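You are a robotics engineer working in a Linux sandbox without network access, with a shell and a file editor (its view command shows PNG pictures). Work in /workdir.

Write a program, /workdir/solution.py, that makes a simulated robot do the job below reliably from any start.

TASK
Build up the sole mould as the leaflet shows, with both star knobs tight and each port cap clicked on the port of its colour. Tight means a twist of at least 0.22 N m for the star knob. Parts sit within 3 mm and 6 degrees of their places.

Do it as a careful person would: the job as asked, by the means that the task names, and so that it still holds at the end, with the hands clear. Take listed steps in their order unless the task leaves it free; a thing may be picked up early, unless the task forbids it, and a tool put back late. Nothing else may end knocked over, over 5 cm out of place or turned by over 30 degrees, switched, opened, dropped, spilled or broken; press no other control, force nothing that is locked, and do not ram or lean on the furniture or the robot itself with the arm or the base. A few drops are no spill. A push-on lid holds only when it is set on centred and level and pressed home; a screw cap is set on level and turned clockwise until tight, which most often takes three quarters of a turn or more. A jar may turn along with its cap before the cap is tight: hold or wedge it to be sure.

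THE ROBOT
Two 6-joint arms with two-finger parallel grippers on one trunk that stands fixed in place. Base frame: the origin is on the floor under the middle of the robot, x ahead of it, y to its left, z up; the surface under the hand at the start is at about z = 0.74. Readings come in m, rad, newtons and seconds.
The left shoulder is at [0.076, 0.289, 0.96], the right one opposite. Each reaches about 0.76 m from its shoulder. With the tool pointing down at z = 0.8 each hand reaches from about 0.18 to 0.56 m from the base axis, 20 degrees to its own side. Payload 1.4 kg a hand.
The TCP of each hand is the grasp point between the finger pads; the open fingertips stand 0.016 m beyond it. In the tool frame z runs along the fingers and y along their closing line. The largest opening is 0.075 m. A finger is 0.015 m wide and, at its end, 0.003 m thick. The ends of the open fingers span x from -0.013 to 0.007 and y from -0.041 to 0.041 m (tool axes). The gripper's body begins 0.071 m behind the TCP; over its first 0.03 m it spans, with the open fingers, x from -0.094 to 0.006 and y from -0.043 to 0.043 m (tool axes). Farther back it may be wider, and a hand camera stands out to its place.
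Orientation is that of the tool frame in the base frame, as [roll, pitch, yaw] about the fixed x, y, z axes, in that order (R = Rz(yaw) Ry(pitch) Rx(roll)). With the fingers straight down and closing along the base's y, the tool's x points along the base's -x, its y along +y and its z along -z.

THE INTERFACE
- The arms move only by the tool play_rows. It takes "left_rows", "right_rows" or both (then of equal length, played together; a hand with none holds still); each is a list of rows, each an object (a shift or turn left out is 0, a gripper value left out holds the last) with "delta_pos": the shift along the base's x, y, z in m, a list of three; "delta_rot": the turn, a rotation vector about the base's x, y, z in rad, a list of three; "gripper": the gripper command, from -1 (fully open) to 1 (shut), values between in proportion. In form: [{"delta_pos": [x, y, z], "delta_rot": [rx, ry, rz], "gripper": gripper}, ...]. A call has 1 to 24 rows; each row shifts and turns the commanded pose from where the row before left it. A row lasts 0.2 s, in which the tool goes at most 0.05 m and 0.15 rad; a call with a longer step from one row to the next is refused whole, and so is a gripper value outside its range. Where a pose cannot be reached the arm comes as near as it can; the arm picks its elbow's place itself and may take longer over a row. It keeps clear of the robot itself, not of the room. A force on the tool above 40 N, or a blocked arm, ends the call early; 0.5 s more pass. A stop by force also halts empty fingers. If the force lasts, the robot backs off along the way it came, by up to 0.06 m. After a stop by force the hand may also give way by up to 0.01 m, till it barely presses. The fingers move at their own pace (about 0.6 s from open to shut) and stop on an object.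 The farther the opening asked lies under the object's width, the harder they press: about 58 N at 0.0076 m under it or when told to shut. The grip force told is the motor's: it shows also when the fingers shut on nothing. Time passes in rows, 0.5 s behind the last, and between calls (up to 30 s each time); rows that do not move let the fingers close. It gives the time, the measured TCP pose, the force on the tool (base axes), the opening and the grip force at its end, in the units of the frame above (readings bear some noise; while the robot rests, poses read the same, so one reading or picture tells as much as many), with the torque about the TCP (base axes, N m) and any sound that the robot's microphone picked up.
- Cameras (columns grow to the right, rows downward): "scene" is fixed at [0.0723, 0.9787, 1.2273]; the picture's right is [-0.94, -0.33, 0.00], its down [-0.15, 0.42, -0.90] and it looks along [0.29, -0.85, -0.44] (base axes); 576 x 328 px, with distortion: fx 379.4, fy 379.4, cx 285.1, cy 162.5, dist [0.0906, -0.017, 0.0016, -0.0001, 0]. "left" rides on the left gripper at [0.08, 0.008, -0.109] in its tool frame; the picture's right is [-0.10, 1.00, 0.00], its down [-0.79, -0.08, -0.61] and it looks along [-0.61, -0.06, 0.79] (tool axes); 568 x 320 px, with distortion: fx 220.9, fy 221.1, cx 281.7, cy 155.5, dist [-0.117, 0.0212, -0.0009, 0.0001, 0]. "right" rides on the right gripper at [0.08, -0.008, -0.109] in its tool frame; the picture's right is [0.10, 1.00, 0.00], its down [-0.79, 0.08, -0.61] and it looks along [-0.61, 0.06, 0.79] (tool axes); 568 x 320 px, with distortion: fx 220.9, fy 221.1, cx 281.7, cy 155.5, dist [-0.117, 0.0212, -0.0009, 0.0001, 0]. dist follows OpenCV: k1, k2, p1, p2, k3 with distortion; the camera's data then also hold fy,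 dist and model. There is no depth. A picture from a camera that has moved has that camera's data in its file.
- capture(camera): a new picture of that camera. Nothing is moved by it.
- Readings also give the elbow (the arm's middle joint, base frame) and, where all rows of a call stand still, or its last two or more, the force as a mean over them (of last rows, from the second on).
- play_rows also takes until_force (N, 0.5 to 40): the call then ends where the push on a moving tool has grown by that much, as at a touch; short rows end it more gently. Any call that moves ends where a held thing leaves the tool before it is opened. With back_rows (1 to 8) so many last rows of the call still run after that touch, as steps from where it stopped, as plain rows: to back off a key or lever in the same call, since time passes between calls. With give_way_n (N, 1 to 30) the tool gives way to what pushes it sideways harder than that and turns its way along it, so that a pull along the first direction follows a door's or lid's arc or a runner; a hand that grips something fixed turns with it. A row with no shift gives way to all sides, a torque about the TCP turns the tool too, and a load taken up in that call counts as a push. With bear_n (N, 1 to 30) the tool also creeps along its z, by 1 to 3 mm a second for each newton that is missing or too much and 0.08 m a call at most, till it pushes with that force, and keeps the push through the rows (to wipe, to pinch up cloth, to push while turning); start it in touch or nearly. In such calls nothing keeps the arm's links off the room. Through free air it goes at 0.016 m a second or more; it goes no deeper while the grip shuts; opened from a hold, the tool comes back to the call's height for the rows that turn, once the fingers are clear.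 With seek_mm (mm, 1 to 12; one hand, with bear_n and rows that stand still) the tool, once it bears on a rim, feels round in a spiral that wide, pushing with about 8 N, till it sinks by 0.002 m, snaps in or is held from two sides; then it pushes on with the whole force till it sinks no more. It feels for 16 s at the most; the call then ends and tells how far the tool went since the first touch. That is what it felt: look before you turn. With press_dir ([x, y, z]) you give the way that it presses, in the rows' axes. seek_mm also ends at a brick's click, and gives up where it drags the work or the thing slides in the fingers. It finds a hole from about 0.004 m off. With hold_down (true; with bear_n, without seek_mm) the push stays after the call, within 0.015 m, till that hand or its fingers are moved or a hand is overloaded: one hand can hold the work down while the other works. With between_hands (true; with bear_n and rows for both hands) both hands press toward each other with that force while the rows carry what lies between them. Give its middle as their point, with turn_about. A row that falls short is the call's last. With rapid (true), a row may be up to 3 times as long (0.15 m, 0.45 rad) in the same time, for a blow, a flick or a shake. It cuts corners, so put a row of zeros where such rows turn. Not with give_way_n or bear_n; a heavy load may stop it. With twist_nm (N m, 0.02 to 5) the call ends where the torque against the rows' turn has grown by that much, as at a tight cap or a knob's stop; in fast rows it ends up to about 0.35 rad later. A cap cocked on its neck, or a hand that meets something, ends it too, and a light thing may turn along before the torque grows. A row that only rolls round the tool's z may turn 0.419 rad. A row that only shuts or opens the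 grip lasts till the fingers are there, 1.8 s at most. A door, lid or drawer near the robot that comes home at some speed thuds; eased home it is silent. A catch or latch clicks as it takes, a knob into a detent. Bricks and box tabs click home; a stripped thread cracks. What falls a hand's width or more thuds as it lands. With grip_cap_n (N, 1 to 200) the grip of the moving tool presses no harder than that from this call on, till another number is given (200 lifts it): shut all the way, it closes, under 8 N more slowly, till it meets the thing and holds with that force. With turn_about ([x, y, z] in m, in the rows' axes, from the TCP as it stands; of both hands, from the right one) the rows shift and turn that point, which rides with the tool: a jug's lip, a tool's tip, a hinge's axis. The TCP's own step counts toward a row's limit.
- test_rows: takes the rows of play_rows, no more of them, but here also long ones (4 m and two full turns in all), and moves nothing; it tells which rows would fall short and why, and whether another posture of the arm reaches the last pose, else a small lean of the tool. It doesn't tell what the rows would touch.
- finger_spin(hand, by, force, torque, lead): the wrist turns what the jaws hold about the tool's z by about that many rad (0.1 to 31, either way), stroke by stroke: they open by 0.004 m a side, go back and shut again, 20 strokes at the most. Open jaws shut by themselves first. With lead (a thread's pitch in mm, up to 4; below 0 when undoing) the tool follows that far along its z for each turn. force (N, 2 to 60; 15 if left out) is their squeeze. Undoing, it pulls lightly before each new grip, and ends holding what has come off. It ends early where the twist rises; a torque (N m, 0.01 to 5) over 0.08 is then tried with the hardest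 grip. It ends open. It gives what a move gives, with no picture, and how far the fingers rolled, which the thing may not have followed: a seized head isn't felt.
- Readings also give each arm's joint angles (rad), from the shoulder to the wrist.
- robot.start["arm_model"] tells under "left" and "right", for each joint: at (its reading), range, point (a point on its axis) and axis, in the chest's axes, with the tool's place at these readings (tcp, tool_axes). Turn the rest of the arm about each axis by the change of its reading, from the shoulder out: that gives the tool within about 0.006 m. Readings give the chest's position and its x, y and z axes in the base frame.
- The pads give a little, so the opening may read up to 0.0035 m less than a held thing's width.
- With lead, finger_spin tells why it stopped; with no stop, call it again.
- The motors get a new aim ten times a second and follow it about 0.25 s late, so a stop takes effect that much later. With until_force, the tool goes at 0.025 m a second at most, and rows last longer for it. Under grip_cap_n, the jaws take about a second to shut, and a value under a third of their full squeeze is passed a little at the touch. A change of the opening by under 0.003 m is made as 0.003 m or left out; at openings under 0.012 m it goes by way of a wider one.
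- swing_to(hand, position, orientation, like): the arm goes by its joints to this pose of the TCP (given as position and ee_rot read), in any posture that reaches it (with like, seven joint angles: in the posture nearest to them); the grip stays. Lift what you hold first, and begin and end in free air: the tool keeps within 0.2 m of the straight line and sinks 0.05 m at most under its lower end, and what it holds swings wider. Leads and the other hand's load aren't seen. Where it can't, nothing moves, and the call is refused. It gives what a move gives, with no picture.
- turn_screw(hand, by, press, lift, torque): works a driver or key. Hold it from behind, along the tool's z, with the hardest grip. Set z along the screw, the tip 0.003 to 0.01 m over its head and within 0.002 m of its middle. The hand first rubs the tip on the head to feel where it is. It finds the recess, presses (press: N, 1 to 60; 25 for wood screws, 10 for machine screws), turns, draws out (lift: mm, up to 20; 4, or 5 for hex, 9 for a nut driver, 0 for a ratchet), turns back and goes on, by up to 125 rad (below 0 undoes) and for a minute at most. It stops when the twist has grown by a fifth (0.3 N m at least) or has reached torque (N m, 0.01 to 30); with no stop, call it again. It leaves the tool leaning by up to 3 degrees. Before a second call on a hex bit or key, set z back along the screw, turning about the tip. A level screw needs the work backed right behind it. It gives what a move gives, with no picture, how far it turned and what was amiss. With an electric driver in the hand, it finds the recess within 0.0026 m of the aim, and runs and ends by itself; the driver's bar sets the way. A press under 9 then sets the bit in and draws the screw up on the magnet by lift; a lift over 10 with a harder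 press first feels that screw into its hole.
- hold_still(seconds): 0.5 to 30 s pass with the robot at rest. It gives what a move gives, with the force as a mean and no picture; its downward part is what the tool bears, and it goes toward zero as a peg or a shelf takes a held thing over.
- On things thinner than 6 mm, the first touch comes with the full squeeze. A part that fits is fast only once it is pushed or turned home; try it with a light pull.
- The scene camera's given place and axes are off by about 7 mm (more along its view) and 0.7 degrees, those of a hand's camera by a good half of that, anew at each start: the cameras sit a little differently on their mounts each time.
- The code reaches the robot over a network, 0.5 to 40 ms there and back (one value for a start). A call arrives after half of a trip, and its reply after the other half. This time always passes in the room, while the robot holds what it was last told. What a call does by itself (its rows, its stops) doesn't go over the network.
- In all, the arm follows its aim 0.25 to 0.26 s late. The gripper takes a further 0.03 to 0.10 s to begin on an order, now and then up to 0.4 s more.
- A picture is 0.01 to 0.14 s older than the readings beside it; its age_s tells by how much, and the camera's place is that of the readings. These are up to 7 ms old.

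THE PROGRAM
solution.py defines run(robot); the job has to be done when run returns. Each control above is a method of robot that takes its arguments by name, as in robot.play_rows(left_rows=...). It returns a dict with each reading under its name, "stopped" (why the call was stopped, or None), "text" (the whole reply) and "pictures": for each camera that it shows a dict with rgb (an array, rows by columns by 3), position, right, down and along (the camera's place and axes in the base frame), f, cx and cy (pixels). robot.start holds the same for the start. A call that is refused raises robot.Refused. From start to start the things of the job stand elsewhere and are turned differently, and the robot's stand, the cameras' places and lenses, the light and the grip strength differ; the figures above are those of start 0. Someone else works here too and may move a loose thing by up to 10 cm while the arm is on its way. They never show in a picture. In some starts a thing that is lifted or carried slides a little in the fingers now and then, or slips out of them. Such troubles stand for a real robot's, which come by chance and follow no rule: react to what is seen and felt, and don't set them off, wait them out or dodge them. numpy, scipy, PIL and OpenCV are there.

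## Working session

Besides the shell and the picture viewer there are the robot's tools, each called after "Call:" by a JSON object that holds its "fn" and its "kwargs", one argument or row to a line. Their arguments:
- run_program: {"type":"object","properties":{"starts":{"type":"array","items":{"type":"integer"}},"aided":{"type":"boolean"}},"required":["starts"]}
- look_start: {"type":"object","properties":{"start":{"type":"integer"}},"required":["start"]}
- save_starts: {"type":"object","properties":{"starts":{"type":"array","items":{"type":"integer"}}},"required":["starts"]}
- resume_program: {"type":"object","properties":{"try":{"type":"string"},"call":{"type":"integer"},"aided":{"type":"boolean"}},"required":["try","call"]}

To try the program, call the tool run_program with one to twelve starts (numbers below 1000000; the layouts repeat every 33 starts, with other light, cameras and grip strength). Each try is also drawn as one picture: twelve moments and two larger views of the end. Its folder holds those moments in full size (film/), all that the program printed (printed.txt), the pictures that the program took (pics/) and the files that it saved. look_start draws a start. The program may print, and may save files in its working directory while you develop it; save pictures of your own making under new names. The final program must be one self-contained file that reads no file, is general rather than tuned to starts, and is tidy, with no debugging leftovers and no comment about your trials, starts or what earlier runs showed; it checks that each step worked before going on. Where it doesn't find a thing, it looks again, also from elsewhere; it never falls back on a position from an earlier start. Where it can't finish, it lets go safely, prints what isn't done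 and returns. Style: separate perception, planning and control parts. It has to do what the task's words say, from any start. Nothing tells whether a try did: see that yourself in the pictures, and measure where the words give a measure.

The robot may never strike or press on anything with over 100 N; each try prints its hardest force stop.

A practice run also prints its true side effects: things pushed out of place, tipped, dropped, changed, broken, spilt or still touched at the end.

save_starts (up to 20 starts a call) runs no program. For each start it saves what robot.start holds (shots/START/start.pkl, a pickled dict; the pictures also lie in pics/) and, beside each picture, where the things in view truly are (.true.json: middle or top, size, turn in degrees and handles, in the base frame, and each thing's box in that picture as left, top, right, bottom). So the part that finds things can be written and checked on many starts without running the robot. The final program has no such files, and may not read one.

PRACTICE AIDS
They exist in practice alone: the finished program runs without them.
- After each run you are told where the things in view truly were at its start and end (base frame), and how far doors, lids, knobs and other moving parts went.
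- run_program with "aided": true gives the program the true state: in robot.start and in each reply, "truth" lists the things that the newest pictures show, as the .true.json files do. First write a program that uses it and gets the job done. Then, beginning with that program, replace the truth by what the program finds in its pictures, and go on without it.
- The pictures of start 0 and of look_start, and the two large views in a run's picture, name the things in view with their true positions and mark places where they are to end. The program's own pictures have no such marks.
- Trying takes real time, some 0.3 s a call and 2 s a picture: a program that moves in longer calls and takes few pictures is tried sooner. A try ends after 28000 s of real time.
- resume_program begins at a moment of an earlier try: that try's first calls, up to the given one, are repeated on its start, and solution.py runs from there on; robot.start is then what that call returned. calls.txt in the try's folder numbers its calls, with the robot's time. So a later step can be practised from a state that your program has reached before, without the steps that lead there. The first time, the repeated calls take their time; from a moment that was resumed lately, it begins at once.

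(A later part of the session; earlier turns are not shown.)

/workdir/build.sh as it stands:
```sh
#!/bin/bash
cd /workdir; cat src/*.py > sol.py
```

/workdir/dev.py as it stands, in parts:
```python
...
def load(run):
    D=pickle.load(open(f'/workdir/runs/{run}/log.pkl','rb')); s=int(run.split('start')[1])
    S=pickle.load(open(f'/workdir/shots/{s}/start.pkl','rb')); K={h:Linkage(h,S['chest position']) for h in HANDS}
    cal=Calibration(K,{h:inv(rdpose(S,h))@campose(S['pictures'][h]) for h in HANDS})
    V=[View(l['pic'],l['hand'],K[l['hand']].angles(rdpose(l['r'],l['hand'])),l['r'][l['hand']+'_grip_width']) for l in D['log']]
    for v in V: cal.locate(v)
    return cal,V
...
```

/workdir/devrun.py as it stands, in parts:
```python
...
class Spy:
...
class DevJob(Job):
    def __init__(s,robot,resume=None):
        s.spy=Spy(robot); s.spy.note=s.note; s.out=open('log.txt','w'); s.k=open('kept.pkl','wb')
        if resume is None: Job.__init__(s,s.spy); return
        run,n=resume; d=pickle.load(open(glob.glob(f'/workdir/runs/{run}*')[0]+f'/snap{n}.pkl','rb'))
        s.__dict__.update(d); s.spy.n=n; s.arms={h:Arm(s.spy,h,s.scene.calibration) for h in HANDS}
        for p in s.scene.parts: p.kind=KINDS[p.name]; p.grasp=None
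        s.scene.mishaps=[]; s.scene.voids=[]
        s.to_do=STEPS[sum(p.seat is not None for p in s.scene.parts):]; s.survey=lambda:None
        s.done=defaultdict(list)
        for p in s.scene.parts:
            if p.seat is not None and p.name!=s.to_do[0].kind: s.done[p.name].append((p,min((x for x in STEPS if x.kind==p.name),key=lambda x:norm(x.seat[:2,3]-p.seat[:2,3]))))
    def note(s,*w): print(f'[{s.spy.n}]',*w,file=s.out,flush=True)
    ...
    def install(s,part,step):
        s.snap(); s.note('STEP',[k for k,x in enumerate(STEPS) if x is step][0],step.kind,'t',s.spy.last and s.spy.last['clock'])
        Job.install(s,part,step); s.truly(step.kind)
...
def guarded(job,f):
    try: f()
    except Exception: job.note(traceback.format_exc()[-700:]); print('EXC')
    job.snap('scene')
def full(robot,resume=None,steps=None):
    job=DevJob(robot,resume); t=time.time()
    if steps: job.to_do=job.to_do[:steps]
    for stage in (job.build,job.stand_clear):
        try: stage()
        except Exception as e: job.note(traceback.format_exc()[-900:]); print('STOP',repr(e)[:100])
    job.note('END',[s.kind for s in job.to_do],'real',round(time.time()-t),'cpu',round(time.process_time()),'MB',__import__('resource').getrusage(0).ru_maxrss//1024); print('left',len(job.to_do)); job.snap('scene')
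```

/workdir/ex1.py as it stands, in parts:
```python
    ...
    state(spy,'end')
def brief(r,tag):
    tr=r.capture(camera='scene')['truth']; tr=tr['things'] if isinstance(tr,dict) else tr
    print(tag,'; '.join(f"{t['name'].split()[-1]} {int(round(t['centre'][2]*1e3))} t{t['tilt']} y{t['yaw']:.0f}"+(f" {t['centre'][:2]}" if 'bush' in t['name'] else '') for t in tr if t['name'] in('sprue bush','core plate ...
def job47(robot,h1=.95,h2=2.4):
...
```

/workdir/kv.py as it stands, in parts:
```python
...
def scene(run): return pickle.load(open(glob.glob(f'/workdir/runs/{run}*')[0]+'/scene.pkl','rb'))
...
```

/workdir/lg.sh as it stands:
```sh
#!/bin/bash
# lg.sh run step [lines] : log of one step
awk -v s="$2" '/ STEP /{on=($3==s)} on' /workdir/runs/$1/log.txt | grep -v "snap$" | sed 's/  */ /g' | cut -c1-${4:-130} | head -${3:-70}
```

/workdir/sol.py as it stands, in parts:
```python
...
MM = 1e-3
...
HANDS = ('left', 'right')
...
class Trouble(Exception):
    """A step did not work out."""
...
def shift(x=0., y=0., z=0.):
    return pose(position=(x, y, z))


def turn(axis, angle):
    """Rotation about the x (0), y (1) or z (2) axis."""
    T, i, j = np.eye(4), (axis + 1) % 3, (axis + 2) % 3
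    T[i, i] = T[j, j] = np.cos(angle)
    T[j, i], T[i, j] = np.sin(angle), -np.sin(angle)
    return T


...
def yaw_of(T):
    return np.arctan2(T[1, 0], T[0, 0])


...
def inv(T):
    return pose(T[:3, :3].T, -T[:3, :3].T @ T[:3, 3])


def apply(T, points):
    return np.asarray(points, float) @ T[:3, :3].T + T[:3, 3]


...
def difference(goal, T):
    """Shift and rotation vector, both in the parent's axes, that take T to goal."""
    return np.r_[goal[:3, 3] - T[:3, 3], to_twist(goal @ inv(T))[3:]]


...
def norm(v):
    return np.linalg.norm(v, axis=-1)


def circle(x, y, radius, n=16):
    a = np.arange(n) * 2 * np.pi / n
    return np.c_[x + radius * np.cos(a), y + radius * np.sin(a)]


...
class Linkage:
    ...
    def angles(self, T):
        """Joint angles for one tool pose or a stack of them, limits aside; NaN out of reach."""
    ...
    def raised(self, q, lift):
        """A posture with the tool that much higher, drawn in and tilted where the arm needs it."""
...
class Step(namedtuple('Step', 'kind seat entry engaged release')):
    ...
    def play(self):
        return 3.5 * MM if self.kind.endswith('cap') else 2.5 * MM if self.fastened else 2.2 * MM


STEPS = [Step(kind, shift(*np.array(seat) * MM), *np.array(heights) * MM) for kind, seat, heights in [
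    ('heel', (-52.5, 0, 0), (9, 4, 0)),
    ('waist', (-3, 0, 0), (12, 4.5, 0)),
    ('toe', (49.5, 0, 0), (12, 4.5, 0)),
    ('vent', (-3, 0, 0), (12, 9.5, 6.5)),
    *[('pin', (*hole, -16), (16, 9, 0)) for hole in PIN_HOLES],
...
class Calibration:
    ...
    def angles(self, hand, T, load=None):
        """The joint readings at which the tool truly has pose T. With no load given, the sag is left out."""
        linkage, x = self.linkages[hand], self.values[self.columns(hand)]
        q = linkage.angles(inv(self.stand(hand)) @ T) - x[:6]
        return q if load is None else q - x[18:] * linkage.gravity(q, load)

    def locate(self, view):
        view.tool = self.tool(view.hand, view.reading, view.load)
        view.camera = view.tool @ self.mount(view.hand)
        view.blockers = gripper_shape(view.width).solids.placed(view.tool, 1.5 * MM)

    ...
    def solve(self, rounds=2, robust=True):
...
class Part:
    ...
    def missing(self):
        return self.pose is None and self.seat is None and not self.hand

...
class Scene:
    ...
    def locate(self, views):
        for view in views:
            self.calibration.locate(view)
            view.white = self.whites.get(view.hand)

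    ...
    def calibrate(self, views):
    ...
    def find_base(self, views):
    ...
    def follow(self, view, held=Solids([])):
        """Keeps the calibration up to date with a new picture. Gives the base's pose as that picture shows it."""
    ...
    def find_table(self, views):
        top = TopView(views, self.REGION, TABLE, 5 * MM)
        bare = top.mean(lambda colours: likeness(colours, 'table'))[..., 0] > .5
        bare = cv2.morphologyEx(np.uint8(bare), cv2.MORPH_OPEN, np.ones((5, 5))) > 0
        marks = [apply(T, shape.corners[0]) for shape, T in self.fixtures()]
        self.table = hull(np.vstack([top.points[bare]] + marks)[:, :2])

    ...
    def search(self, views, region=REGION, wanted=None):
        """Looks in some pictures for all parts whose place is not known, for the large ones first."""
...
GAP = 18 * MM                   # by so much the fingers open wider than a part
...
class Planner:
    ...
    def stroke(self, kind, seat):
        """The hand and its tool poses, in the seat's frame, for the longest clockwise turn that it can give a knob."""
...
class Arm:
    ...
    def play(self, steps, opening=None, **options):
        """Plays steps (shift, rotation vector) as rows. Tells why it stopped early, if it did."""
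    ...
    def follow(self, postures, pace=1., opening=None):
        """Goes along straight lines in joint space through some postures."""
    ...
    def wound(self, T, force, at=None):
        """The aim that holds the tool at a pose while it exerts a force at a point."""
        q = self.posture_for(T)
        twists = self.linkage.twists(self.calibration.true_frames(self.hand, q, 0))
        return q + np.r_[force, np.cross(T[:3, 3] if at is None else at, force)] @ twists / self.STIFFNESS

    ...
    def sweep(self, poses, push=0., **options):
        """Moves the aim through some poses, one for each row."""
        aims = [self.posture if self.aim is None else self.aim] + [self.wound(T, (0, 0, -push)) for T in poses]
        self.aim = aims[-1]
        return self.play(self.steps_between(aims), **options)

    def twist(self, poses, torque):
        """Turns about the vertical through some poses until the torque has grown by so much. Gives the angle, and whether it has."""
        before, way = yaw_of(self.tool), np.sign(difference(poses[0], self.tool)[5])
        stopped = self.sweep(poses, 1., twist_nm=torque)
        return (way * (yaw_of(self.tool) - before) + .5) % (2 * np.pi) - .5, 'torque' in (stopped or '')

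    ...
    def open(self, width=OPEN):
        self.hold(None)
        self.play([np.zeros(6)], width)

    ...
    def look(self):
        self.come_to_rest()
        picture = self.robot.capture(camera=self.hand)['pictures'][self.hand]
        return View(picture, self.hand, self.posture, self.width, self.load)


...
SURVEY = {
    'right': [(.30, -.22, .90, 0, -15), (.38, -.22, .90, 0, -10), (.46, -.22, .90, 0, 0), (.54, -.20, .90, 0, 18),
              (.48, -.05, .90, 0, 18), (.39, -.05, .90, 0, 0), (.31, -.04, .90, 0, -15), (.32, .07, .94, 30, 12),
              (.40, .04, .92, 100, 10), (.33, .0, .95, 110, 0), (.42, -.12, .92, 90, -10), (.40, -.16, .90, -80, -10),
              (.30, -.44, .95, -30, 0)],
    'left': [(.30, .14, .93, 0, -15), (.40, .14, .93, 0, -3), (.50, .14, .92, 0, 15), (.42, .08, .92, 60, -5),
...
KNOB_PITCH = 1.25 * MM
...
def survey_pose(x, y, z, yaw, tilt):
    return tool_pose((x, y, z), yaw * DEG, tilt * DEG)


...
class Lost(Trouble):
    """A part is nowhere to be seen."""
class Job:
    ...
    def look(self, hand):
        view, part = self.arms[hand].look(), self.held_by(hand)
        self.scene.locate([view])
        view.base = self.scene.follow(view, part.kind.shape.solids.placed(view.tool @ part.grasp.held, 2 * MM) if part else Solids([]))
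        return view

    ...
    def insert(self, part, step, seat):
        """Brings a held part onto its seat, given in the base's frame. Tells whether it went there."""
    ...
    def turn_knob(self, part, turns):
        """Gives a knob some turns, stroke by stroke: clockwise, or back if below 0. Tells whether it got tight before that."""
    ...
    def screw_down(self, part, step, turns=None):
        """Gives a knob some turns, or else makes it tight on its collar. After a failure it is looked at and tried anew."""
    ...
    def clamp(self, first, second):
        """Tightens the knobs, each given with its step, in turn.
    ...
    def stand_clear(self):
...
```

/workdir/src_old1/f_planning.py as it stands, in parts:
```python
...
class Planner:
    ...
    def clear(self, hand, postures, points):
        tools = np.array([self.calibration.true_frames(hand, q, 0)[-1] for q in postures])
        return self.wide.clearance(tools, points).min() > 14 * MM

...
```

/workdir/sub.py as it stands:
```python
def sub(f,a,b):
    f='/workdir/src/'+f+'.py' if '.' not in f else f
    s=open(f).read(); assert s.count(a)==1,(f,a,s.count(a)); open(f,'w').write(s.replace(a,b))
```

```bash
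cd /workdir && cat runs/039*/printed.txt; grep stroke runs/039*/log.txt | awk '{printf "%s %s %s %s; ",$3,$4,$5,$6}'
```

```text
start plate 800 t0 y40; bush 797 t0 y13 [0.434, 0.235]; collar 798 t1 y123; collar 798 t0 y-48; knob 816 t0 y-66; knob 815 t0 y102
heel True plate 801 t0 y41; bush 11 t180 y-108 [0.089, 0.521]; collar 800 t0 y123; collar 798 t0 y-49; knob 816 t0 y-66; knob 814 t0 y-22
ease False plate 800 t0 y41; collar 798 t1 y123; collar 798 t0 y-49; knob 816 t0 y-66; knob 815 t0 y80
toe False plate 800 t0 y41; collar 798 t1 y123; collar 798 t0 y-49; knob 816 t0 y-158; knob 815 t0 y80
toe False plate 800 t0 y41; collar 798 t1 y123; collar 798 t0 y-49; knob 815 t0 y110; knob 815 t0 y80
toe False plate 800 t0 y41; collar 798 t1 y123; collar 798 t0 y-49; knob 815 t0 y17; knob 815 t0 y80
toe False plate 800 t0 y41; collar 798 t0 y123; collar 798 t0 y-49; knob 815 t0 y-73; knob 815 t0 y80
toe True plate 800 t0 y41; collar 798 t0 y123; collar 798 t0 y-49; knob 815 t0 y-83; knob 815 t0 y80
toe True plate 800 t0 y41; collar 798 t0 y123; collar 798 t0 y-49; knob 815 t0 y-85; knob 815 t0 y80
toe True plate 800 t0 y41; collar 798 t0 y123; collar 798 t0 y-49; knob 815 t0 y-86; knob 815 t0 y80
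heel True plate 801 t0 y41; collar 798 t0 y123; collar 798 t0 y-49; knob 815 t0 y-86; knob 814 t0 y4
toe True plate 801 t0 y41; collar 798 t0 y123; collar 798 t0 y-49; knob 815 t0 y-86; knob 814 t0 y4
heel True plate 801 t0 y41; collar 798 t0 y123; collar 798 t0 y-49; knob 815 t0 y-86; knob 814 t0 y3
toe True plate 801 t0 y41; collar 798 t0 y123; collar 798 t0 y-49; knob 815 t0 y-86; knob 814 t0 y3
127 True 0.0319 -0.03; 100 False 0.0319 -0.08; 92 False 0.0326 0.09; 92 False 0.0328 0.12; 92 False 0.0325 0.08; 90 False 0.0324 0.36; 7 True 0.0322 0.0; 3 True 0.0319 -0.15; 4 True 0.0319 -0.18; 74 True 0.0322 0.07; 5 True 0.0318 -0.19; 12 True 0.0318 -0.09; 4 True 0.0319 -0.14; 
```

```bash
cd /workdir && cat > solution.py <<'E'
import sys; sys.path.insert(0,'/workdir')
from ex1 import *
def run(robot):
    job,(a,b)=job47(robot)
    for back in (.6,1.2,2.):
        job.turn_knob(a,-back)
        t=job.turn_knob(b,3); brief(job.spy,f'toe {t}')
        t=job.turn_knob(a,4); brief(job.spy,f'heel {t}')
        t=job.turn_knob(b,1); brief(job.spy,f'toe {t}')
        job.turn_knob(b,-.5); job.turn_knob(a,-.25)
E
```

```text
(no output)
```

Call:
{"fn": "resume_program", "kwargs": {
  "try": "runs/036_start47",
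  "call": 1169,
  "aided": true
}}

```text
start 47: the program ran to its end; ended at 2080 s after 361 calls; force stops 0; side effects: none; picture: runs/040_start47/film.png
truly, at the start (base frame, m): mould base middle [0.397, 0.203, 0.775], turned 41.0 degrees; outer side ring middle [0.294, 0.513, 0.76], turned -88.0 degrees; inner side ring middle [0.377, 0.516, 0.76], turned -88.0 degrees; core plate middle [0.483, 0.52, 0.774], turned -88.0 degrees; heel insert middle [0.284, 0.008, 0.754], turned 174.0 degrees; waist insert middle [0.272, -0.094, 0.754], turned 2.0 degrees; toe insert middle [0.356, -0.205, 0.754], turned -4.0 degrees; vent plug middle [0.378, -0.028, 0.755], turned 5.0 degrees; guide pin middle [0.513, -0.005, 0.777], turned -92.0 degrees; guide pin middle [0.511, -0.047, 0.777], turned -92.0 degrees; guide pin middle [0.51, -0.089, 0.777], turned -92.0 degrees; guide pin middle [0.508, -0.131, 0.777], turned -92.0 degrees; sprue bush middle [0.575, -0.13, 0.751], turned -116.0 degrees; clamp collar middle [0.332, -0.073, 0.752], turned -84.0 degrees; clamp collar middle [0.287, -0.175, 0.752], turned 34.0 degrees; star knob middle [0.437, -0.03, 0.76], turned 159.0 degrees
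truly, at the end (base frame, m): mould base middle [0.397, 0.203, 0.775], turned 40.0 degrees; outer side ring middle [0.415, 0.182, 0.774], turned 41.0 degrees; inner side ring middle [0.379, 0.224, 0.774], turned 40.0 degrees; core plate middle [0.396, 0.203, 0.8], turned 41.0 degrees; guide pin middle [0.309, 0.183, 0.775], turned 29.0 degrees; guide pin middle [0.364, 0.119, 0.775], turned -83.0 degrees; sprue bush middle [0.434, 0.235, 0.797], turned 13.0 degrees; clamp collar middle [0.483, 0.277, 0.798], turned 123.0 degrees; clamp collar middle [0.311, 0.129, 0.798], turned -48.0 degrees; star knob middle [0.483, 0.276, 0.815], turned 98.0 degrees; star knob middle [0.311, 0.13, 0.815], turned 92.0 degrees; red port cap middle [0.38, -0.14, 0.757], turned -176.0 degrees; blue port cap middle [0.342, -0.113, 0.757], turned 94.0 degrees; mould parts board middle [0.394, -0.1, 0.751], turned -92.0 degrees; mould leaflet middle [0.708, 0.13, 0.873], turned -79.0 degrees; mould plate board middle [0.403, 0.517, 0.75], turned -88.0 degrees
toe True plate 800 t0 y40; bush 797 t0 y13 [0.434, 0.235]; collar 798 t0 y123; collar 798 t0 y-48; knob 815 t0 y-86; knob 815 t0 y-38
heel True plate 801 t0 y40; bush 797 t0 y13 [0.434, 0.235]; collar 798 t0 y123; collar 798 t0 y-48; knob 815 t0 y-86; knob 814 t0 y5
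toe True plate 801 t0 y40; bush 797 t0 y13 [0.434, 0.235]; collar 798 t0 y123; collar 798 t0 y-48; knob 815 t0 y-87; knob 814 t0 y5
toe True plate 800 t0 y41; bush 797 t0 y13 [0.434, 0.235]; collar 798 t0 y123; collar 798 t0 y-48; knob 815 t0 y-83; knob 816 t0 y174
heel True plate 801 t0 y41; bush 797 t0 y13 [0.434, 0.235]; collar 798 t0 y123; collar 798 t0 y-48; knob 815 t0 y-83; knob 814 t0 y7
toe True plate 801 t0 y41; bush 797 t0 y13 [0.434, 0.235]; collar 798 t0 y123; collar 798 t0 y-48; knob 815 t0 y-84; knob 814 t0 y7
toe True plate 800 t0 y41; bush 797 t0 y13 [0.434, 0.235]; collar 798 t0 y123; collar 798 t0 y-48; knob 815 t0 y-83; knob 817 t0 y101
heel True plate 801 t0 y41; bush 797 t0 y13 [0.434, 0.235]; collar 798 t0 y123; collar 798 t0 y-48; knob 815 t0 y-83; knob 814 t0 y0
toe True plate 801 t0 y41; bush 797 t0 y13 [0.434, 0.235]; collar 798 t0 y123; collar 798 t0 y-48; knob 815 t0 y-85; knob 814 t0 y0
```

```bash
cd /workdir && cat runs/040*/printed.txt; grep stroke runs/040*/log.txt | awk '{printf "%s %s %s; ",$3,$4,$6}'
```

```text
toe True plate 800 t0 y40; bush 797 t0 y13 [0.434, 0.235]; collar 798 t0 y123; collar 798 t0 y-48; knob 815 t0 y-86; knob 815 t0 y-38
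heel True plate 801 t0 y40; bush 797 t0 y13 [0.434, 0.235]; collar 798 t0 y123; collar 798 t0 y-48; knob 815 t0 y-86; knob 814 t0 y5
toe True plate 801 t0 y40; bush 797 t0 y13 [0.434, 0.235]; collar 798 t0 y123; collar 798 t0 y-48; knob 815 t0 y-87; knob 814 t0 y5
toe True plate 800 t0 y41; bush 797 t0 y13 [0.434, 0.235]; collar 798 t0 y123; collar 798 t0 y-48; knob 815 t0 y-83; knob 816 t0 y174
heel True plate 801 t0 y41; bush 797 t0 y13 [0.434, 0.235]; collar 798 t0 y123; collar 798 t0 y-48; knob 815 t0 y-83; knob 814 t0 y7
toe True plate 801 t0 y41; bush 797 t0 y13 [0.434, 0.235]; collar 798 t0 y123; collar 798 t0 y-48; knob 815 t0 y-84; knob 814 t0 y7
toe True plate 800 t0 y41; bush 797 t0 y13 [0.434, 0.235]; collar 798 t0 y123; collar 798 t0 y-48; knob 815 t0 y-83; knob 817 t0 y101
heel True plate 801 t0 y41; bush 797 t0 y13 [0.434, 0.235]; collar 798 t0 y123; collar 798 t0 y-48; knob 815 t0 y-83; knob 814 t0 y0
toe True plate 801 t0 y41; bush 797 t0 y13 [0.434, 0.235]; collar 798 t0 y123; collar 798 t0 y-48; knob 815 t0 y-85; knob 814 t0 y0
185 False -0.07; 38 False -0.08; 185 False 0.04; 183 False 0.35; 9 True -0.03; 185 False 0.09; 131 True -0.03; 5 True -0.19; 185 False -0.06; 92 False -0.11; 186 False -0.04; 185 False -0.02; 62 False -0.04; 7 False -0.09; 181 True 0.0; 185 False 0.07; 185 False 0.06; 158 True 0.0; 2 True -0.25; 185 False -0.11; 92 False -0.06; 185 False -0.08; 185 False -0.07; 185 False -0.02; 170 False -0.05; 181 True -0.03; 185 False 0.04; 185 False 0.09; 185 False 0.05; 186 False 0.07; 79 True -0.05; 2 True -0.19; 185 False -0.1; 92 False -0.05; 
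```

```bash
cd /workdir && cat > solution.py <<'E'
import sys; sys.path.insert(0,'/workdir')
from ex1 import *
def run(robot):
    brief(robot,'at 1247')
    tr=robot.capture(camera='scene')['truth']; tr=tr['things'] if isinstance(tr,dict) else tr
    for t in tr:
        if t['name'] in('star knob','clamp collar','core plate','mould base'): print(t)
    full(robot,('036_start47',1247))
E
sed -i 's/^def brief(r,tag):/def brief(r,tag):/' ex1.py; sed -i 's/        s.to_do=STEPS\[sum(p.seat is not None for p in s.scene.parts):\]; s.survey=lambda:None/        s.to_do=STEPS[sum(p.seat is not None for p in s.scene.parts):]; s.survey=lambda:None/' devrun.py
cat > solution.py <<'E'
import sys; sys.path.insert(0,'/workdir')
from ex1 import *
def run(robot):
    brief(robot,'at 1247')
    tr=robot.capture(camera='scene')['truth']; tr=tr['things'] if isinstance(tr,dict) else tr
    for t in tr:
        if t['name'] in('star knob','clamp collar','core plate','mould base'): print(t)
    job=DevJob(robot,('036_start47',1247)); p=[p for p in job.scene.parts if p.name=='sprue'][0]
    guarded(job,lambda:(job.install(p,STEPS[11]),job.stand_clear()))
E
```

```text
(no output)
```

Call:
{"fn": "resume_program", "kwargs": {
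  "try": "runs/036_start47",
  "call": 1247,
  "aided": true
}}

```text
start 47: the program ran to its end; ended at 1930 s after 266 calls; force stops 0; side effects: none; picture: runs/041_start47/film.png
truly, at the start (base frame, m): mould base middle [0.397, 0.203, 0.775], turned 41.0 degrees; outer side ring middle [0.294, 0.513, 0.76], turned -88.0 degrees; inner side ring middle [0.377, 0.516, 0.76], turned -88.0 degrees; core plate middle [0.483, 0.52, 0.774], turned -88.0 degrees; heel insert middle [0.284, 0.008, 0.754], turned 174.0 degrees; waist insert middle [0.272, -0.094, 0.754], turned 2.0 degrees; toe insert middle [0.356, -0.205, 0.754], turned -4.0 degrees; vent plug middle [0.378, -0.028, 0.755], turned 5.0 degrees; guide pin middle [0.513, -0.005, 0.777], turned -92.0 degrees; guide pin middle [0.511, -0.047, 0.777], turned -92.0 degrees; guide pin middle [0.51, -0.089, 0.777], turned -92.0 degrees; guide pin middle [0.508, -0.131, 0.777], turned -92.0 degrees; sprue bush middle [0.575, -0.13, 0.751], turned -116.0 degrees; clamp collar middle [0.332, -0.073, 0.752], turned -84.0 degrees; clamp collar middle [0.287, -0.175, 0.752], turned 34.0 degrees; star knob middle [0.437, -0.03, 0.76], turned 159.0 degrees
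truly, at the end (base frame, m): mould base middle [0.397, 0.203, 0.775], turned 41.0 degrees; outer side ring middle [0.415, 0.182, 0.774], turned 40.0 degrees; inner side ring middle [0.379, 0.224, 0.774], turned 41.0 degrees; core plate middle [0.397, 0.203, 0.8], turned 41.0 degrees; guide pin middle [0.431, 0.287, 0.775], turned -16.0 degrees; guide pin middle [0.485, 0.223, 0.775], turned -37.0 degrees; guide pin middle [0.364, 0.119, 0.775], turned -83.0 degrees; sprue bush middle [0.435, 0.236, 0.797], turned -149.0 degrees; clamp collar middle [0.483, 0.277, 0.798], turned 123.0 degrees; clamp collar middle [0.312, 0.129, 0.798], turned -48.0 degrees; star knob middle [0.483, 0.276, 0.814], turned 156.0 degrees; star knob middle [0.311, 0.13, 0.814], turned 16.0 degrees; red port cap middle [0.38, -0.14, 0.757], turned -176.0 degrees; blue port cap middle [0.342, -0.113, 0.757], turned 94.0 degrees; mould plate board middle [0.403, 0.517, 0.75], turned -88.0 degrees; mould parts board middle [0.394, -0.1, 0.751], turned -92.0 degrees
at 1247 plate 800 t0 y41; bush 752 t90 y89 [0.559, -0.089]; collar 798 t0 y123; collar 798 t0 y-48; knob 814 t0 y156; knob 814 t0 y16
{'name': 'mould base', 'centre': [0.397, 0.203, 0.775], 'size': [0.27, 0.15, 0.07], 'yaw': 41.0, 'tilt': 0, 'foot_top_z': [0.74, 0.81]}
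{'name': 'core plate', 'centre': [0.397, 0.203, 0.8], 'size': [0.254, 0.11, 0.043], 'yaw': 41.0, 'tilt': 0, 'foot_top_z': [0.779, 0.822]}
{'name': 'clamp collar', 'centre': [0.483, 0.277, 0.798], 'size': [0.024, 0.024, 0.008], 'yaw': 123.0, 'tilt': 0, 'foot_top_z': [0.794, 0.802]}
{'name': 'clamp collar', 'centre': [0.312, 0.129, 0.798], 'size': [0.024, 0.024, 0.008], 'yaw': -48.0, 'tilt': 0, 'foot_top_z': [0.794, 0.802]}
{'name': 'star knob', 'centre': [0.483, 0.276, 0.814], 'size': [0.034, 0.034, 0.025], 'yaw': 156.0, 'tilt': 0, 'foot_top_z': [0.802, 0.827]}
{'name': 'star knob', 'centre': [0.311, 0.13, 0.814], 'size': [0.034, 0.034, 0.025], 'yaw': 16.0, 'tilt': 0, 'foot_top_z': [0.802, 0.827]}
```

```bash
cd /workdir && cat runs/041*/printed.txt | cut -c1-400; grep -v "lower\|true-est" runs/041*/log.txt | cut -c1-120 | head -60
```

```text
at 1247 plate 800 t0 y41; bush 752 t90 y89 [0.559, -0.089]; collar 798 t0 y123; collar 798 t0 y-48; knob 814 t0 y156; knob 814 t0 y16
{'name': 'mould base', 'centre': [0.397, 0.203, 0.775], 'size': [0.27, 0.15, 0.07], 'yaw': 41.0, 'tilt': 0, 'foot_top_z': [0.74, 0.81]}
{'name': 'core plate', 'centre': [0.397, 0.203, 0.8], 'size': [0.254, 0.11, 0.043], 'yaw': 41.0, 'tilt': 0, 'foot_top_z': [0.779, 0.822]}
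{'name': 'clamp collar', 'centre': [0.483, 0.277, 0.798], 'size': [0.024, 0.024, 0.008], 'yaw': 123.0, 'tilt': 0, 'foot_top_z': [0.794, 0.802]}
{'name': 'clamp collar', 'centre': [0.312, 0.129, 0.798], 'size': [0.024, 0.024, 0.008], 'yaw': -48.0, 'tilt': 0, 'foot_top_z': [0.794, 0.802]}
{'name': 'star knob', 'centre': [0.483, 0.276, 0.814], 'size': [0.034, 0.034, 0.025], 'yaw': 156.0, 'tilt': 0, 'foot_top_z': [0.802, 0.827]}
{'name': 'star knob', 'centre': [0.311, 0.13, 0.814], 'size': [0.034, 0.034, 0.025], 'yaw': 16.0, 'tilt': 0, 'foot_top_z': [0.802, 0.827]}
[1247] snap
[1247] STEP 11 sprue t None
[1252]   on seat 2 0.07 paint 0.00 ends 0.0 height 0.1
[1258]   on seat 4 0.05 paint 0.00 ends 0.0 height 0.2
[1265]   inspect sprue ['0.06'] paint 0.00 ends 0.0 lean 0 [-0.2 -1.  -0.1]
[1287]   inspect sprue [] None
[1308]   inspect sprue ['0.12'] paint 0.00 ends 0.0 lean 90 [ 0.8 -7.7 37.9]
[1316]   inspect sprue ['0.35'] paint 0.09 ends 0.0 lean 50 [ 2.8 -5.2 15.1]
[1324]   inspect sprue ['0.37'] paint 0.00 ends 0.0 lean 50 [  5.1 -10.7  -5.8]
[1332]   inspect sprue ['0.39'] paint 0.00 ends 0.0 lean 50 [ 8.  -1.9 -6. ]
[1436]   inspect sprue ['0.88', '0.88'] paint 0.99 ends 0.0 lean 90 [ 0.3 -0.8  0.2]
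[1436] sprue right tight False cost 7.1 tilt 45 touch [0. 0. 8.]
[1441]   before 0.19 paint 0.94 [-0.2 -0.  -0.1 -0.  -0.  -0.1]
[1441]   before 1.00 paint 0.84 [-0.1  0.6 -2.3  0.   0.   0. ]
[1446]   at grasp [-0.7  0.8 -0.3  0.1  0.   0.2]
[1447]   width 0.0227 0.024
[1450]   in hand 1  0.95 p0.60 e0.0 [0.6 0.3 0.4 0.3 0.7 1.2] base None
[1456]   in hand 1  0.73 p0.98 e0.0 [-0.3  0.   0.1  0.  -0.1  0.1] base [ 0.1 -0.1 -0.2]
[1471]   inspect sprue ['0.88', '0.84'] paint 0.99 ends 0.0 lean 0 [ 0.1 -0.2 -0.2]
[1471] sprue left tight False cost 0.5 tilt 0 touch [ 0.  0. 11.]
[1475]   before 0.58 paint 0.98 [ 0.   0.1 -0.1  0.   0.  -0. ]
[1479]   at grasp [ 0.2 -0.2  0.7 -0.   0.  -0.1]
[1480]   width 0.0226 0.024
[1484]   in hand 1  0.84 p0.94 e0.0 [ 0.1  0.2  0.4  0.2  0.7 -0. ] base [-0.2 -0.1 -0.2]
[1487]   in hand 1  0.88 p0.98 e0.0 [-0.1  0.   0.2 -0.  -0.   0. ] base [-0.   0.2 -0.1]
[1491]   in hand 1  0.97 p0.98 e0.0 [-0.1 -0.   0.2 -0.   0.   0. ] base [-0.1  0.  -0.2]
[1495]   over seat [ 0.1 -0.5  2.3 -0.1  0.1  0. ]
[1498]   fitted True -0.1
[1508]   on seat 2 0.83 paint 0.98 ends 0.0 height -0.3
[1509]   TRUE sprue [50.3 -0.  35. ] z [24. 46.] tilt 0 yaw -190.0
```

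```bash
cd /workdir && rm -rf src_old6 && cp -r src src_old6 && python - <<'E'
from sub import sub
sub('h_job','''        """Gives a knob some turns, stroke by stroke: clockwise, or back if below 0. Tells whether it got tight before that."""
''','''        """Gives a knob some clockwise turns, stroke by stroke. Tells whether it got tight before that."""
''')
sub('h_job','''        arm, opening, tight = self.arms[hand], part.kind.grips[0][1] + GAP, False
        way, most, torque = (1, 2 * np.pi * turns, KNOB_TORQUE) if turns > 0 else (-1, -2 * np.pi * turns, 2 * KNOB_TORQUE)
        tools = tools[::way]
''','''        arm, opening, most, tight = self.arms[hand], part.kind.grips[0][1] + GAP, 2 * np.pi * turns, False
''')
sub('h_job','arm.twist(stroke[1:], torque)','arm.twist(stroke[1:], KNOB_TORQUE)')
sub('h_job','shift(z=-way * turned / (2 * np.pi) * KNOB_PITCH)','shift(z=-turned / (2 * np.pi) * KNOB_PITCH)')
sub('h_job','''    def clamp(self, first, second):
        """Tightens the knobs, each given with its step, in turn.

        A single knob levers the plate's far end up. So the second is run down most of the way before the first
        touches, and the first is eased again so that the second need not pry against it.
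        """
        self.screw_down(*second, turns=4.5)
        self.screw_down(*first)
        with contextlib.suppress(Trouble):
            self.turn_knob(first[0], -.27)
        for knob in (second, first, second, first):
            self.screw_down(*knob)
''','''    def clamp(self, heel, toe):
        """Tightens the knobs, each given with its step, in turn.

        A single knob levers the plate's far end up, and the loose sprue bush with it. So the heel's knob is run down
        until it nearly touches, and the toe's, which is next to the bush, takes the first load.
        """
        self.screw_down(*heel, turns=FREE_TURNS)
        for knob in (toe, heel, toe, heel):
            self.screw_down(*knob)
''')
sub('h_job','''KNOB_TORQUE = .5 ''','''FREE_TURNS = 5.6     # a knob that has just taken its thread is that far from its collar, and a little more
KNOB_TORQUE = .5 ''')
sub('g_control','''        """Turns about the vertical through some poses until the torque has grown by so much. Gives the angle, and whether it has."""
        before, way = yaw_of(self.tool), np.sign(difference(poses[0], self.tool)[5])
        stopped = self.sweep(poses, 1., twist_nm=torque)
        return (way * (yaw_of(self.tool) - before) + .5) % (2 * np.pi) - .5, 'torque' in (stopped or '')
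''','''        """Turns clockwise through some poses until the torque has grown by so much. Gives the angle, and whether it has."""
        before = yaw_of(self.tool)
        stopped = self.sweep(poses, 1., twist_nm=torque)
        return (before - yaw_of(self.tool) + .5) % (2 * np.pi) - .5, 'torque' in (stopped or '')
''')
sub('g_control','''    STIR = 3.       # N
''','''    STIRS = np.c_[circle(0, 0, 3, 8)[[0, 4, 2, 6, 1, 5, 3, 7]], np.zeros(8)]     # pushes to and fro, N
''')
sub('g_control','''        point, ways = apply(inv(T), at), np.c_[circle(0, 0, self.STIR, 8)[[0, 4, 2, 6, 1, 5, 3, 7]], np.zeros(8)]
''','''        point, ways = apply(inv(T), at), self.STIRS
''')
sub('g_control','''    def wind(self, aims):''','''    def rub(self, T, at):
        """Pushes this way and that at a point while it bears down lightly, so that the work drops off any small ledge."""
        self.wind([self.wound(shift(z=-2 * MM) @ T, way + (0, 0, -2), at) for way in (*self.STIRS, np.zeros(3))])

    def wind(self, aims):''')
sub('h_job','''            self.note('  fitted', fitted, round(height * 1e3, 1))
''','''            if fitted and part.name == 'collar':
                arm.rub(T @ part.grasp.tool, apply(T, part.kind.middle))
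            self.note('  fitted', fitted, round(height * 1e3, 1))
''')
E
./build.sh; cat > solution.py <<'E'
import sys; sys.path.insert(0,'/workdir')
from devrun import *
def run(robot): full(robot,('036_start47',795),4)
E
./lg.sh 036_start47 13 30
```

```text
[853] STEP 13 collar t 1034.6
[859] inspect collar ['0.91', '0.89'] paint 0.74 ends 0.0 lean 0 [ 0.4 -0.2 0.4]
[859] collar left tight False cost 0.7 tilt 0 touch [ 0. 0. 13.]
[865] before 0.78 paint 0.91 [-0.4 0.3 -0. 0. -0. -0. ]
[869] at grasp [ 0.4 -0.5 0.5 -0.1 0.2 -0. ]
[870] width 0.0214 0.024
[873] in hand 1 0.83 p0.46 e0.0 [-0.5 -0.1 0. 0.2 0.2 -0. ] base [-0.3 0.4 -0.5]
[873] true-est (tool axes) [-1.5 -1.6 0.3] tilt 1 est 1.3
[878] in hand 1 0.87 p0.51 e0.0 [ 0.2 -0. 0.2 -0. 0.1 0. ] base [0.6 0.1 0. ]
[878] true-est (tool axes) [ 1.9 -0.9 -0.4] tilt 1 est 1.1
[881] in hand 1 0.93 p0.57 e0.0 [-0. -0. 0. -0. 0.1 0. ] base [ 0.4 0.2 -0.2]
[881] true-est (tool axes) [ 1.3 -1.6 -0.3] tilt 1 est 0.3
[885] over seat [-2.4 0.3 0.2 -0.1 0.8 0.1]
[886] lower 0 N [ 1.1 0.5 12.4 -0.1 -0.3 0. ] -1.0
[887] lower 0 N [ 1. -0.2 10.2 -0. -0.3 -0. ] -1.9
[888] lower 0 N [ 0.8 -0.5 7.8 -0.1 -0.2 -0.1] -1.9
[889] lower 0 N [ 1. 0.1 5.8 -0.1 -0.4 -0.1] -1.3
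[890] lower 0 N [ 1.1 0.8 4.2 -0. -0.4 0. ] -1.8
[891] lower 0 N [ 0.9 -0.1 3.7 -0.1 -0.4 -0.1] -2.3
[892] lower 2 N [-0. -0.6 -0.4 0.3 -0. -0.1] -3.1
[893] lower 2 N [-0. -0.3 -0.6 0.1 -0. 0. ] -2.9
[893] fitted True -0.6
[903] on seat 2 0.78 paint 0.95 ends 0.0 height 0.8
[904] TRUE collar [114.2 -1.2 36. ] z [32. 41.] tilt 1 yaw 82.0
[904] TRUE collar [-113.5 0.6 36. ] z [32. 41.] tilt 1 yaw -89.0
```

Call:
{"fn": "resume_program", "kwargs": {
  "try": "runs/036_start47",
  "call": 795,
  "aided": true
}}

```text
start 47: the program ran to its end; ended at 1621 s after 435 calls; force stops 0; side effects: none; picture: runs/042_start47/film.png
truly, at the start (base frame, m): mould base middle [0.397, 0.203, 0.775], turned 41.0 degrees; outer side ring middle [0.294, 0.513, 0.76], turned -88.0 degrees; inner side ring middle [0.377, 0.516, 0.76], turned -88.0 degrees; core plate middle [0.483, 0.52, 0.774], turned -88.0 degrees; heel insert middle [0.284, 0.008, 0.754], turned 174.0 degrees; waist insert middle [0.272, -0.094, 0.754], turned 2.0 degrees; toe insert middle [0.356, -0.205, 0.754], turned -4.0 degrees; vent plug middle [0.378, -0.028, 0.755], turned 5.0 degrees; guide pin middle [0.513, -0.005, 0.777], turned -92.0 degrees; guide pin middle [0.511, -0.047, 0.777], turned -92.0 degrees; guide pin middle [0.51, -0.089, 0.777], turned -92.0 degrees; guide pin middle [0.508, -0.131, 0.777], turned -92.0 degrees; sprue bush middle [0.575, -0.13, 0.751], turned -116.0 degrees; clamp collar middle [0.332, -0.073, 0.752], turned -84.0 degrees; clamp collar middle [0.287, -0.175, 0.752], turned 34.0 degrees; star knob middle [0.437, -0.03, 0.76], turned 159.0 degrees
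truly, at the end (base frame, m): mould base middle [0.397, 0.203, 0.775], turned 41.0 degrees; outer side ring middle [0.415, 0.182, 0.774], turned 41.0 degrees; inner side ring middle [0.379, 0.224, 0.774], turned 40.0 degrees; core plate middle [0.396, 0.203, 0.8], turned 41.0 degrees; guide pin middle [0.431, 0.287, 0.775], turned -16.0 degrees; guide pin middle [0.485, 0.223, 0.775], turned -38.0 degrees; guide pin middle [0.309, 0.183, 0.775], turned 29.0 degrees; guide pin middle [0.364, 0.119, 0.775], turned -83.0 degrees; sprue bush middle [0.434, 0.235, 0.797], turned 13.0 degrees; clamp collar middle [0.483, 0.277, 0.798], turned 3.0 degrees; clamp collar middle [0.311, 0.129, 0.798], turned -93.0 degrees; star knob middle [0.483, 0.276, 0.814], turned 153.0 degrees; star knob middle [0.311, 0.13, 0.814], turned 17.0 degrees; red port cap middle [0.38, -0.14, 0.757], turned -176.0 degrees; blue port cap middle [0.342, -0.113, 0.757], turned 94.0 degrees; mould plate board middle [0.403, 0.517, 0.75], turned -88.0 degrees
left 0
```

```bash
cd /workdir && grep "TRUE\|stroke\|knob T\|knob F\|END\|fitted" runs/042*/log.txt | cut -c1-90 | awk '/stroke/{printf "%s/%s ",$3,$6; next}{print}'
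```

```text
[832]   fitted False 14.8
[848]   fitted True -0.3
[857]   TRUE collar [-113.5    0.6   36. ] z [32. 40.] tilt 0 yaw -134.0
[896]   fitted True -0.4
[905]   TRUE collar [113.5  -0.6  36. ] z [32. 40.] tilt 0 yaw -38.0
[905]   TRUE collar [-113.5    0.6   36. ] z [32. 40.] tilt 0 yaw -134.0
[946]   fitted True 5.4
[950]   TRUE knob [-113.5    0.6   60. ] z [47. 72.] tilt 0 yaw -70.0
[991]   fitted True 6.9
[995]   TRUE knob [112.8  -1.3  60. ] z [47. 72.] tilt 0 yaw 74.0
[995]   TRUE knob [-113.5    0.6   60. ] z [47. 72.] tilt 0 yaw -70.0
186/0.08 185/0.06 184/0.03 185/0.09 185/0.04 185/0.03 185/0.06 186/0.02 185/0.08 185/0.02 170/0.06 [1083] knob False 1.0
185/0.06 185/0.11 185/0.04 185/0.11 185/0.06 185/0.04 186/0.13 185/0.09 185/0.1 185/0.11 185/0.02 92/-0.04 [1189] knob True 0.6
89/0.0 [1199] knob True 0.7
5/-0.18 [1209] knob True 0.6
2/-0.05 [1222] knob True 0.7
[1228]   TRUE sprue [48.9 -0.1 35. ] z [24. 46.] tilt 0 yaw -28.0
[1230] END [] real 1273 cpu 12 MB 138
```

```bash
cd /workdir && python - <<'E'
from sub import sub
sub('h_job','''        views = []
        self.arms['right'].follow([self.arms['right'].linkage.angles(survey_pose(*SURVEY['right'][-1]))])
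        for hand, arm in self.arms.items():
            for place in SURVEY[hand]:
                arm.follow([arm.linkage.angles(survey_pose(*place))])
                views.append(arm.look())
        self.scene.calibrate(views)
        self.scene.search(views)
''','''        views = []
        self.arms['right'].follow([self.arms['right'].linkage.angles(survey_pose(*SURVEY['right'][-1]))])
        for rise in (0, .03):
            for hand, arm in self.arms.items():
                for place in SURVEY[hand]:
                    arm.follow([arm.linkage.raised(arm.linkage.angles(survey_pose(*place)), rise)])
                    views.append(arm.look())
            if self.scene.calibrate(views):
                break
        else:
            raise Lost('the mould base is not to be seen')
        self.scene.search(views)
''')
sub('e_scene','''    def calibrate(self, views):
        self.locate(views)
        for hand in HANDS:''','''    def calibrate(self, views):
        """Finds the landmarks, and from them where the cameras truly were. Tells whether the mould base is in sight."""
        self.calibration.sightings.clear()
        self.locate(views)
        for hand in HANDS:''')
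sub('e_scene','''        self.find_base(views)
        self.whites''','''        if not self.find_base(views):
            return False
        self.whites''')
sub('e_scene','''        self.find_table(views)

    def sight''','''        self.find_table(views)
        return True

    def sight''')
sub('e_scene','''            raise Trouble('the mould base is not in sight')
''','''            return False
''')
sub('e_scene','''                calibration.solve(1)
        calibration.solve(3)
''','''                calibration.solve(1)
        calibration.solve(3)
        return True
''')
sub('e_scene','''        self.debug = []
''','')
sub('e_scene','''        self.debug += [(missing[0].name, f) for f in finds if f and missing]
''','')
sub('h_job','''            except Blocked as trouble:
                self.note(trouble)
''','''            except Blocked:
                self.note('blocked')
''')
sub('h_job','''            except Trouble as trouble:
                self.note(trouble)
            if part.seat is not None:''','''            except FAULTS as fault:
                print(f'Trying anew: {fault}.')
            if part.seat is not None:''')
sub('h_job','''class Lost(Trouble):
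    """A part is nowhere to be seen."""
''','''class Lost(Trouble):
    """A thing is nowhere to be seen."""


FAULTS = (Trouble, ArithmeticError, LookupError, ValueError, cv2.error)     # an unusable picture can cause any of them
''')
sub('h_job','''        except Trouble as trouble:
            print(f'Stopped: {trouble}.')''','''        except (*FAULTS, robot.Refused) as fault:
            print(f'Stopped: {fault}.')''')
sub('g_control','''        for k in range(8):
            before = self.tool
            self.play([np.zeros(6)])
            if norm(difference(self.tool, before) * (1, 1, 1, .15, .15, .15)) < .5 * MM:
                break
        if k > 1:
            self.note('      waited', k)
''','''        for _ in range(8):
            before = self.tool
            self.play([np.zeros(6)])
            if norm(difference(self.tool, before) * (1, 1, 1, .15, .15, .15)) < .5 * MM:
                break
''')
E
python - <<'E'
s=open('/workdir/devrun.py').read()
s=s.replace("s.spy=Spy(robot); s.spy.note=s.note;","s.spy=Spy(robot); s.spy.note=s.note; sys.modules['sol'].print=lambda t: s.note(t.replace('Trying anew: ',''),*([] if isinstance(sys.exc_info()[1],Trouble) else ['FAULT',traceback.format_exc()[-500:]]));")
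open('/workdir/devrun.py','w').write(s)
E
cat > release.py <<'E'
"""sol.py -> final.py without the dev hooks"""
import ast,re,builtins
src=open('/workdir/sol.py').read(); lines=src.split('\n'); drop=set()
for node in ast.walk(ast.parse(src)):
    if isinstance(node,ast.FunctionDef) and node.name in('note','keep','show'):
        n=2 if node.name=='show' else 1
        drop|=set(range(node.lineno-1,node.end_lineno+n))
    if isinstance(node,ast.Expr) and isinstance(node.value,ast.Call) and isinstance(node.value.func,ast.Attribute) and node.value.func.attr in('note','keep'):
        drop|=set(range(node.lineno-1,node.end_lineno))
out='\n'.join(l for k,l in enumerate(lines) if k not in drop)
tree=ast.parse(out); open('/workdir/final.py','w').write(out)
# crude lint: unused names
names=[n.id for n in ast.walk(tree) if isinstance(n,ast.Name) and isinstance(n.ctx,ast.Load)]+[n.attr for n in ast.walk(tree) if isinstance(n,ast.Attribute) and isinstance(n.ctx,ast.Load)]
used=set(names)
for n in ast.walk(tree):
    if isinstance(n,(ast.FunctionDef,ast.ClassDef)) and n.name not in used and not n.name.startswith('__'): print('unused def',n.name)
    if isinstance(n,ast.Attribute) and isinstance(n.ctx,ast.Store) and n.attr not in used: print('unused attr',n.attr,n.lineno)
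    if isinstance(n,ast.FunctionDef):
        loads={x.id for x in ast.walk(n) if isinstance(x,ast.Name) and isinstance(x.ctx,ast.Load)}
        for x in ast.walk(n):
            if isinstance(x,ast.Name) and isinstance(x.ctx,ast.Store) and x.id not in loads and x.id!='_': print('unused local',n.name,x.id)
        for a in n.args.args:
            if a.arg not in loads and a.arg!='self': print('unused arg',n.name,a.arg)
for n in tree.body:
    if isinstance(n,ast.Assign):
        for x in ast.walk(n):
            if isinstance(x,ast.Name) and isinstance(x.ctx,ast.Store) and x.id not in used: print('unused global',x.id)
    if isinstance(n,(ast.Import,ast.ImportFrom)):
        for a in n.names:
            if (a.asname or a.name) not in used: print('unused import',a.name)
L=out.split('\n'); print(len(L),'lines; >120:',sum(len(l)>120 for l in L),'>130:',sum(len(l)>130 for l in L),'max',max(map(len,L)))
E
./build.sh; python release.py; grep -n "note\|keep(\|show(" final.py
```

```text
unused def run
unused local surroundings corners
unused def exerts
2584 lines; >120: 83 >130: 24 max 154
2029:        """Takes note of a part of that mass between the fingers, or of none."""
2292:        """Takes note that a held part is higher than it looks: it is nearer to the camera, along the same ray."""
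2331:        """Puts a part on a free spot, or else on whatever lies below. If it has slipped out, takes note of where that was."""
```

```bash
cd /workdir && python - <<'E'
from sub import sub
sub('e_scene','''            pieces += [planes @ inv(T) + (0, 0, 0, .3 * MM) for corners, planes in zip(shape.corners, shape.solids.pieces)
''','''            pieces += [planes @ inv(T) + (0, 0, 0, .3 * MM) for planes in shape.solids.pieces
''')
E
sed -i "s/node.name in('note','keep','show')/node.name in('note','keep','show','exerts')/" release.py; ./build.sh; python release.py; cp final.py solution.py; python -c "import final"
```

```text
unused def run
2579 lines; >120: 82 >130: 24 max 154
```

Call:
{"fn": "run_program", "kwargs": {
  "starts": [69,70]
}}

```text
start 69: the program ran to its end; ended at 1951 s after 1456 calls; force stops 0; side effects: none; picture: runs/043_start69/film.png
truly, at the start (base frame, m): mould base middle [0.466, 0.255, 0.775], turned -90.0 degrees; outer side ring middle [0.333, 0.589, 0.76], turned -95.0 degrees; inner side ring middle [0.416, 0.582, 0.76], turned -95.0 degrees; core plate middle [0.522, 0.572, 0.774], turned -95.0 degrees; heel insert middle [0.335, 0.043, 0.754], turned 147.0 degrees; waist insert middle [0.319, -0.052, 0.754], turned -126.0 degrees; toe insert middle [0.387, -0.153, 0.754], turned -161.0 degrees; vent plug middle [0.414, 0.092, 0.747], turned -46.0 degrees; guide pin middle [0.565, 0.05, 0.777], turned -90.0 degrees; guide pin middle [0.565, 0.008, 0.777], turned -90.0 degrees; guide pin middle [0.565, -0.034, 0.777], turned -90.0 degrees; guide pin middle [0.565, -0.076, 0.777], turned -90.0 degrees; sprue bush middle [0.618, -0.084, 0.751], turned 16.0 degrees; clamp collar middle [0.435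, 0.002, 0.752], turned -90.0 degrees; clamp collar middle [0.435, -0.054, 0.752], turned -90.0 degrees; star knob middle [0.498, 0.04, 0.76], turned -90.0 degrees
truly, at the end (base frame, m): mould base middle [0.466, 0.255, 0.775], turned -90.0 degrees; outer side ring middle [0.438, 0.255, 0.774], turned -90.0 degrees; inner side ring middle [0.494, 0.255, 0.774], turned -90.0 degrees; core plate middle [0.465, 0.255, 0.8], turned -90.0 degrees; guide pin middle [0.423, 0.335, 0.775], turned -146.0 degrees; guide pin middle [0.424, 0.175, 0.775], turned -146.0 degrees; guide pin middle [0.508, 0.175, 0.775], turned -123.0 degrees; sprue bush middle [0.465, 0.205, 0.797], turned -35.0 degrees; clamp collar middle [0.466, 0.368, 0.798], turned 113.0 degrees; clamp collar middle [0.466, 0.142, 0.798], turned -20.0 degrees; star knob middle [0.465, 0.368, 0.814], turned 28.0 degrees; star knob middle [0.466, 0.142, 0.814], turned -52.0 degrees; red port cap middle [0.409, 0.373, 0.774], turned -89.0 degrees; blue port cap middle [0.41, 0.137, 0.774], turned 78.0 degrees; mould plate board middle [0.442, 0.579, 0.75], turned -95.0 degrees
Trying anew: the heel is no longer there.
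The mould is built up.

start 70: the program ran to its end; ended at 1784 s after 1395 calls; force stops 0; side effects: none; picture: runs/043_start70/film.png
truly, at the start (base frame, m): mould base middle [0.346, 0.306, 0.775], turned -92.0 degrees; outer side ring middle [0.2, 0.643, 0.76], turned 83.0 degrees; inner side ring middle [0.323, 0.605, 0.76], turned -90.0 degrees; core plate middle [0.43, 0.605, 0.774], turned -90.0 degrees; heel insert middle [0.207, 0.122, 0.754], turned 131.0 degrees; waist insert middle [0.241, 0.005, 0.754], turned 169.0 degrees; toe insert middle [0.223, -0.09, 0.754], turned 24.0 degrees; vent plug middle [0.384, 0.144, 0.747], turned 21.0 degrees; guide pin middle [0.465, 0.1, 0.777], turned -90.0 degrees; guide pin middle [0.465, 0.058, 0.777], turned -90.0 degrees; guide pin middle [0.465, 0.016, 0.777], turned -90.0 degrees; guide pin middle [0.465, -0.026, 0.777], turned -90.0 degrees; sprue bush middle [0.339, -0.004, 0.759], turned 177.0 degrees; clamp collar middle [0.319, 0.042, 0.752], turned 52.0 degrees; clamp collar middle [0.312, -0.008, 0.752], turned 172.0 degrees; star knob middle [0.398, 0.09, 0.76], turned -90.0 degrees
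truly, at the end (base frame, m): mould base middle [0.346, 0.307, 0.775], turned -92.0 degrees; outer side ring middle [0.318, 0.308, 0.774], turned -92.0 degrees; inner side ring middle [0.374, 0.305, 0.774], turned -93.0 degrees; core plate middle [0.347, 0.307, 0.8], turned -92.0 degrees; guide pin middle [0.301, 0.229, 0.775], turned 166.0 degrees; guide pin middle [0.385, 0.225, 0.775], turned 100.0 degrees; sprue bush middle [0.345, 0.258, 0.797], turned 97.0 degrees; clamp collar middle [0.351, 0.419, 0.798], turned -44.0 degrees; clamp collar middle [0.341, 0.194, 0.798], turned 55.0 degrees; star knob middle [0.341, 0.194, 0.814], turned -53.0 degrees; star knob middle [0.351, 0.419, 0.814], turned 30.0 degrees; red port cap middle [0.295, 0.427, 0.774], turned -20.0 degrees; blue port cap middle [0.285, 0.191, 0.774], turned -132.0 degrees; mould plate board middle [0.35, 0.605, 0.75], turned -90.0 degrees
The mould is built up.
```

```bash
cd /workdir && cmp final.py solution.py && echo same && ls runs | tail -4
```

```text
same
041_start47
042_start47
043_start69
043_start70
```

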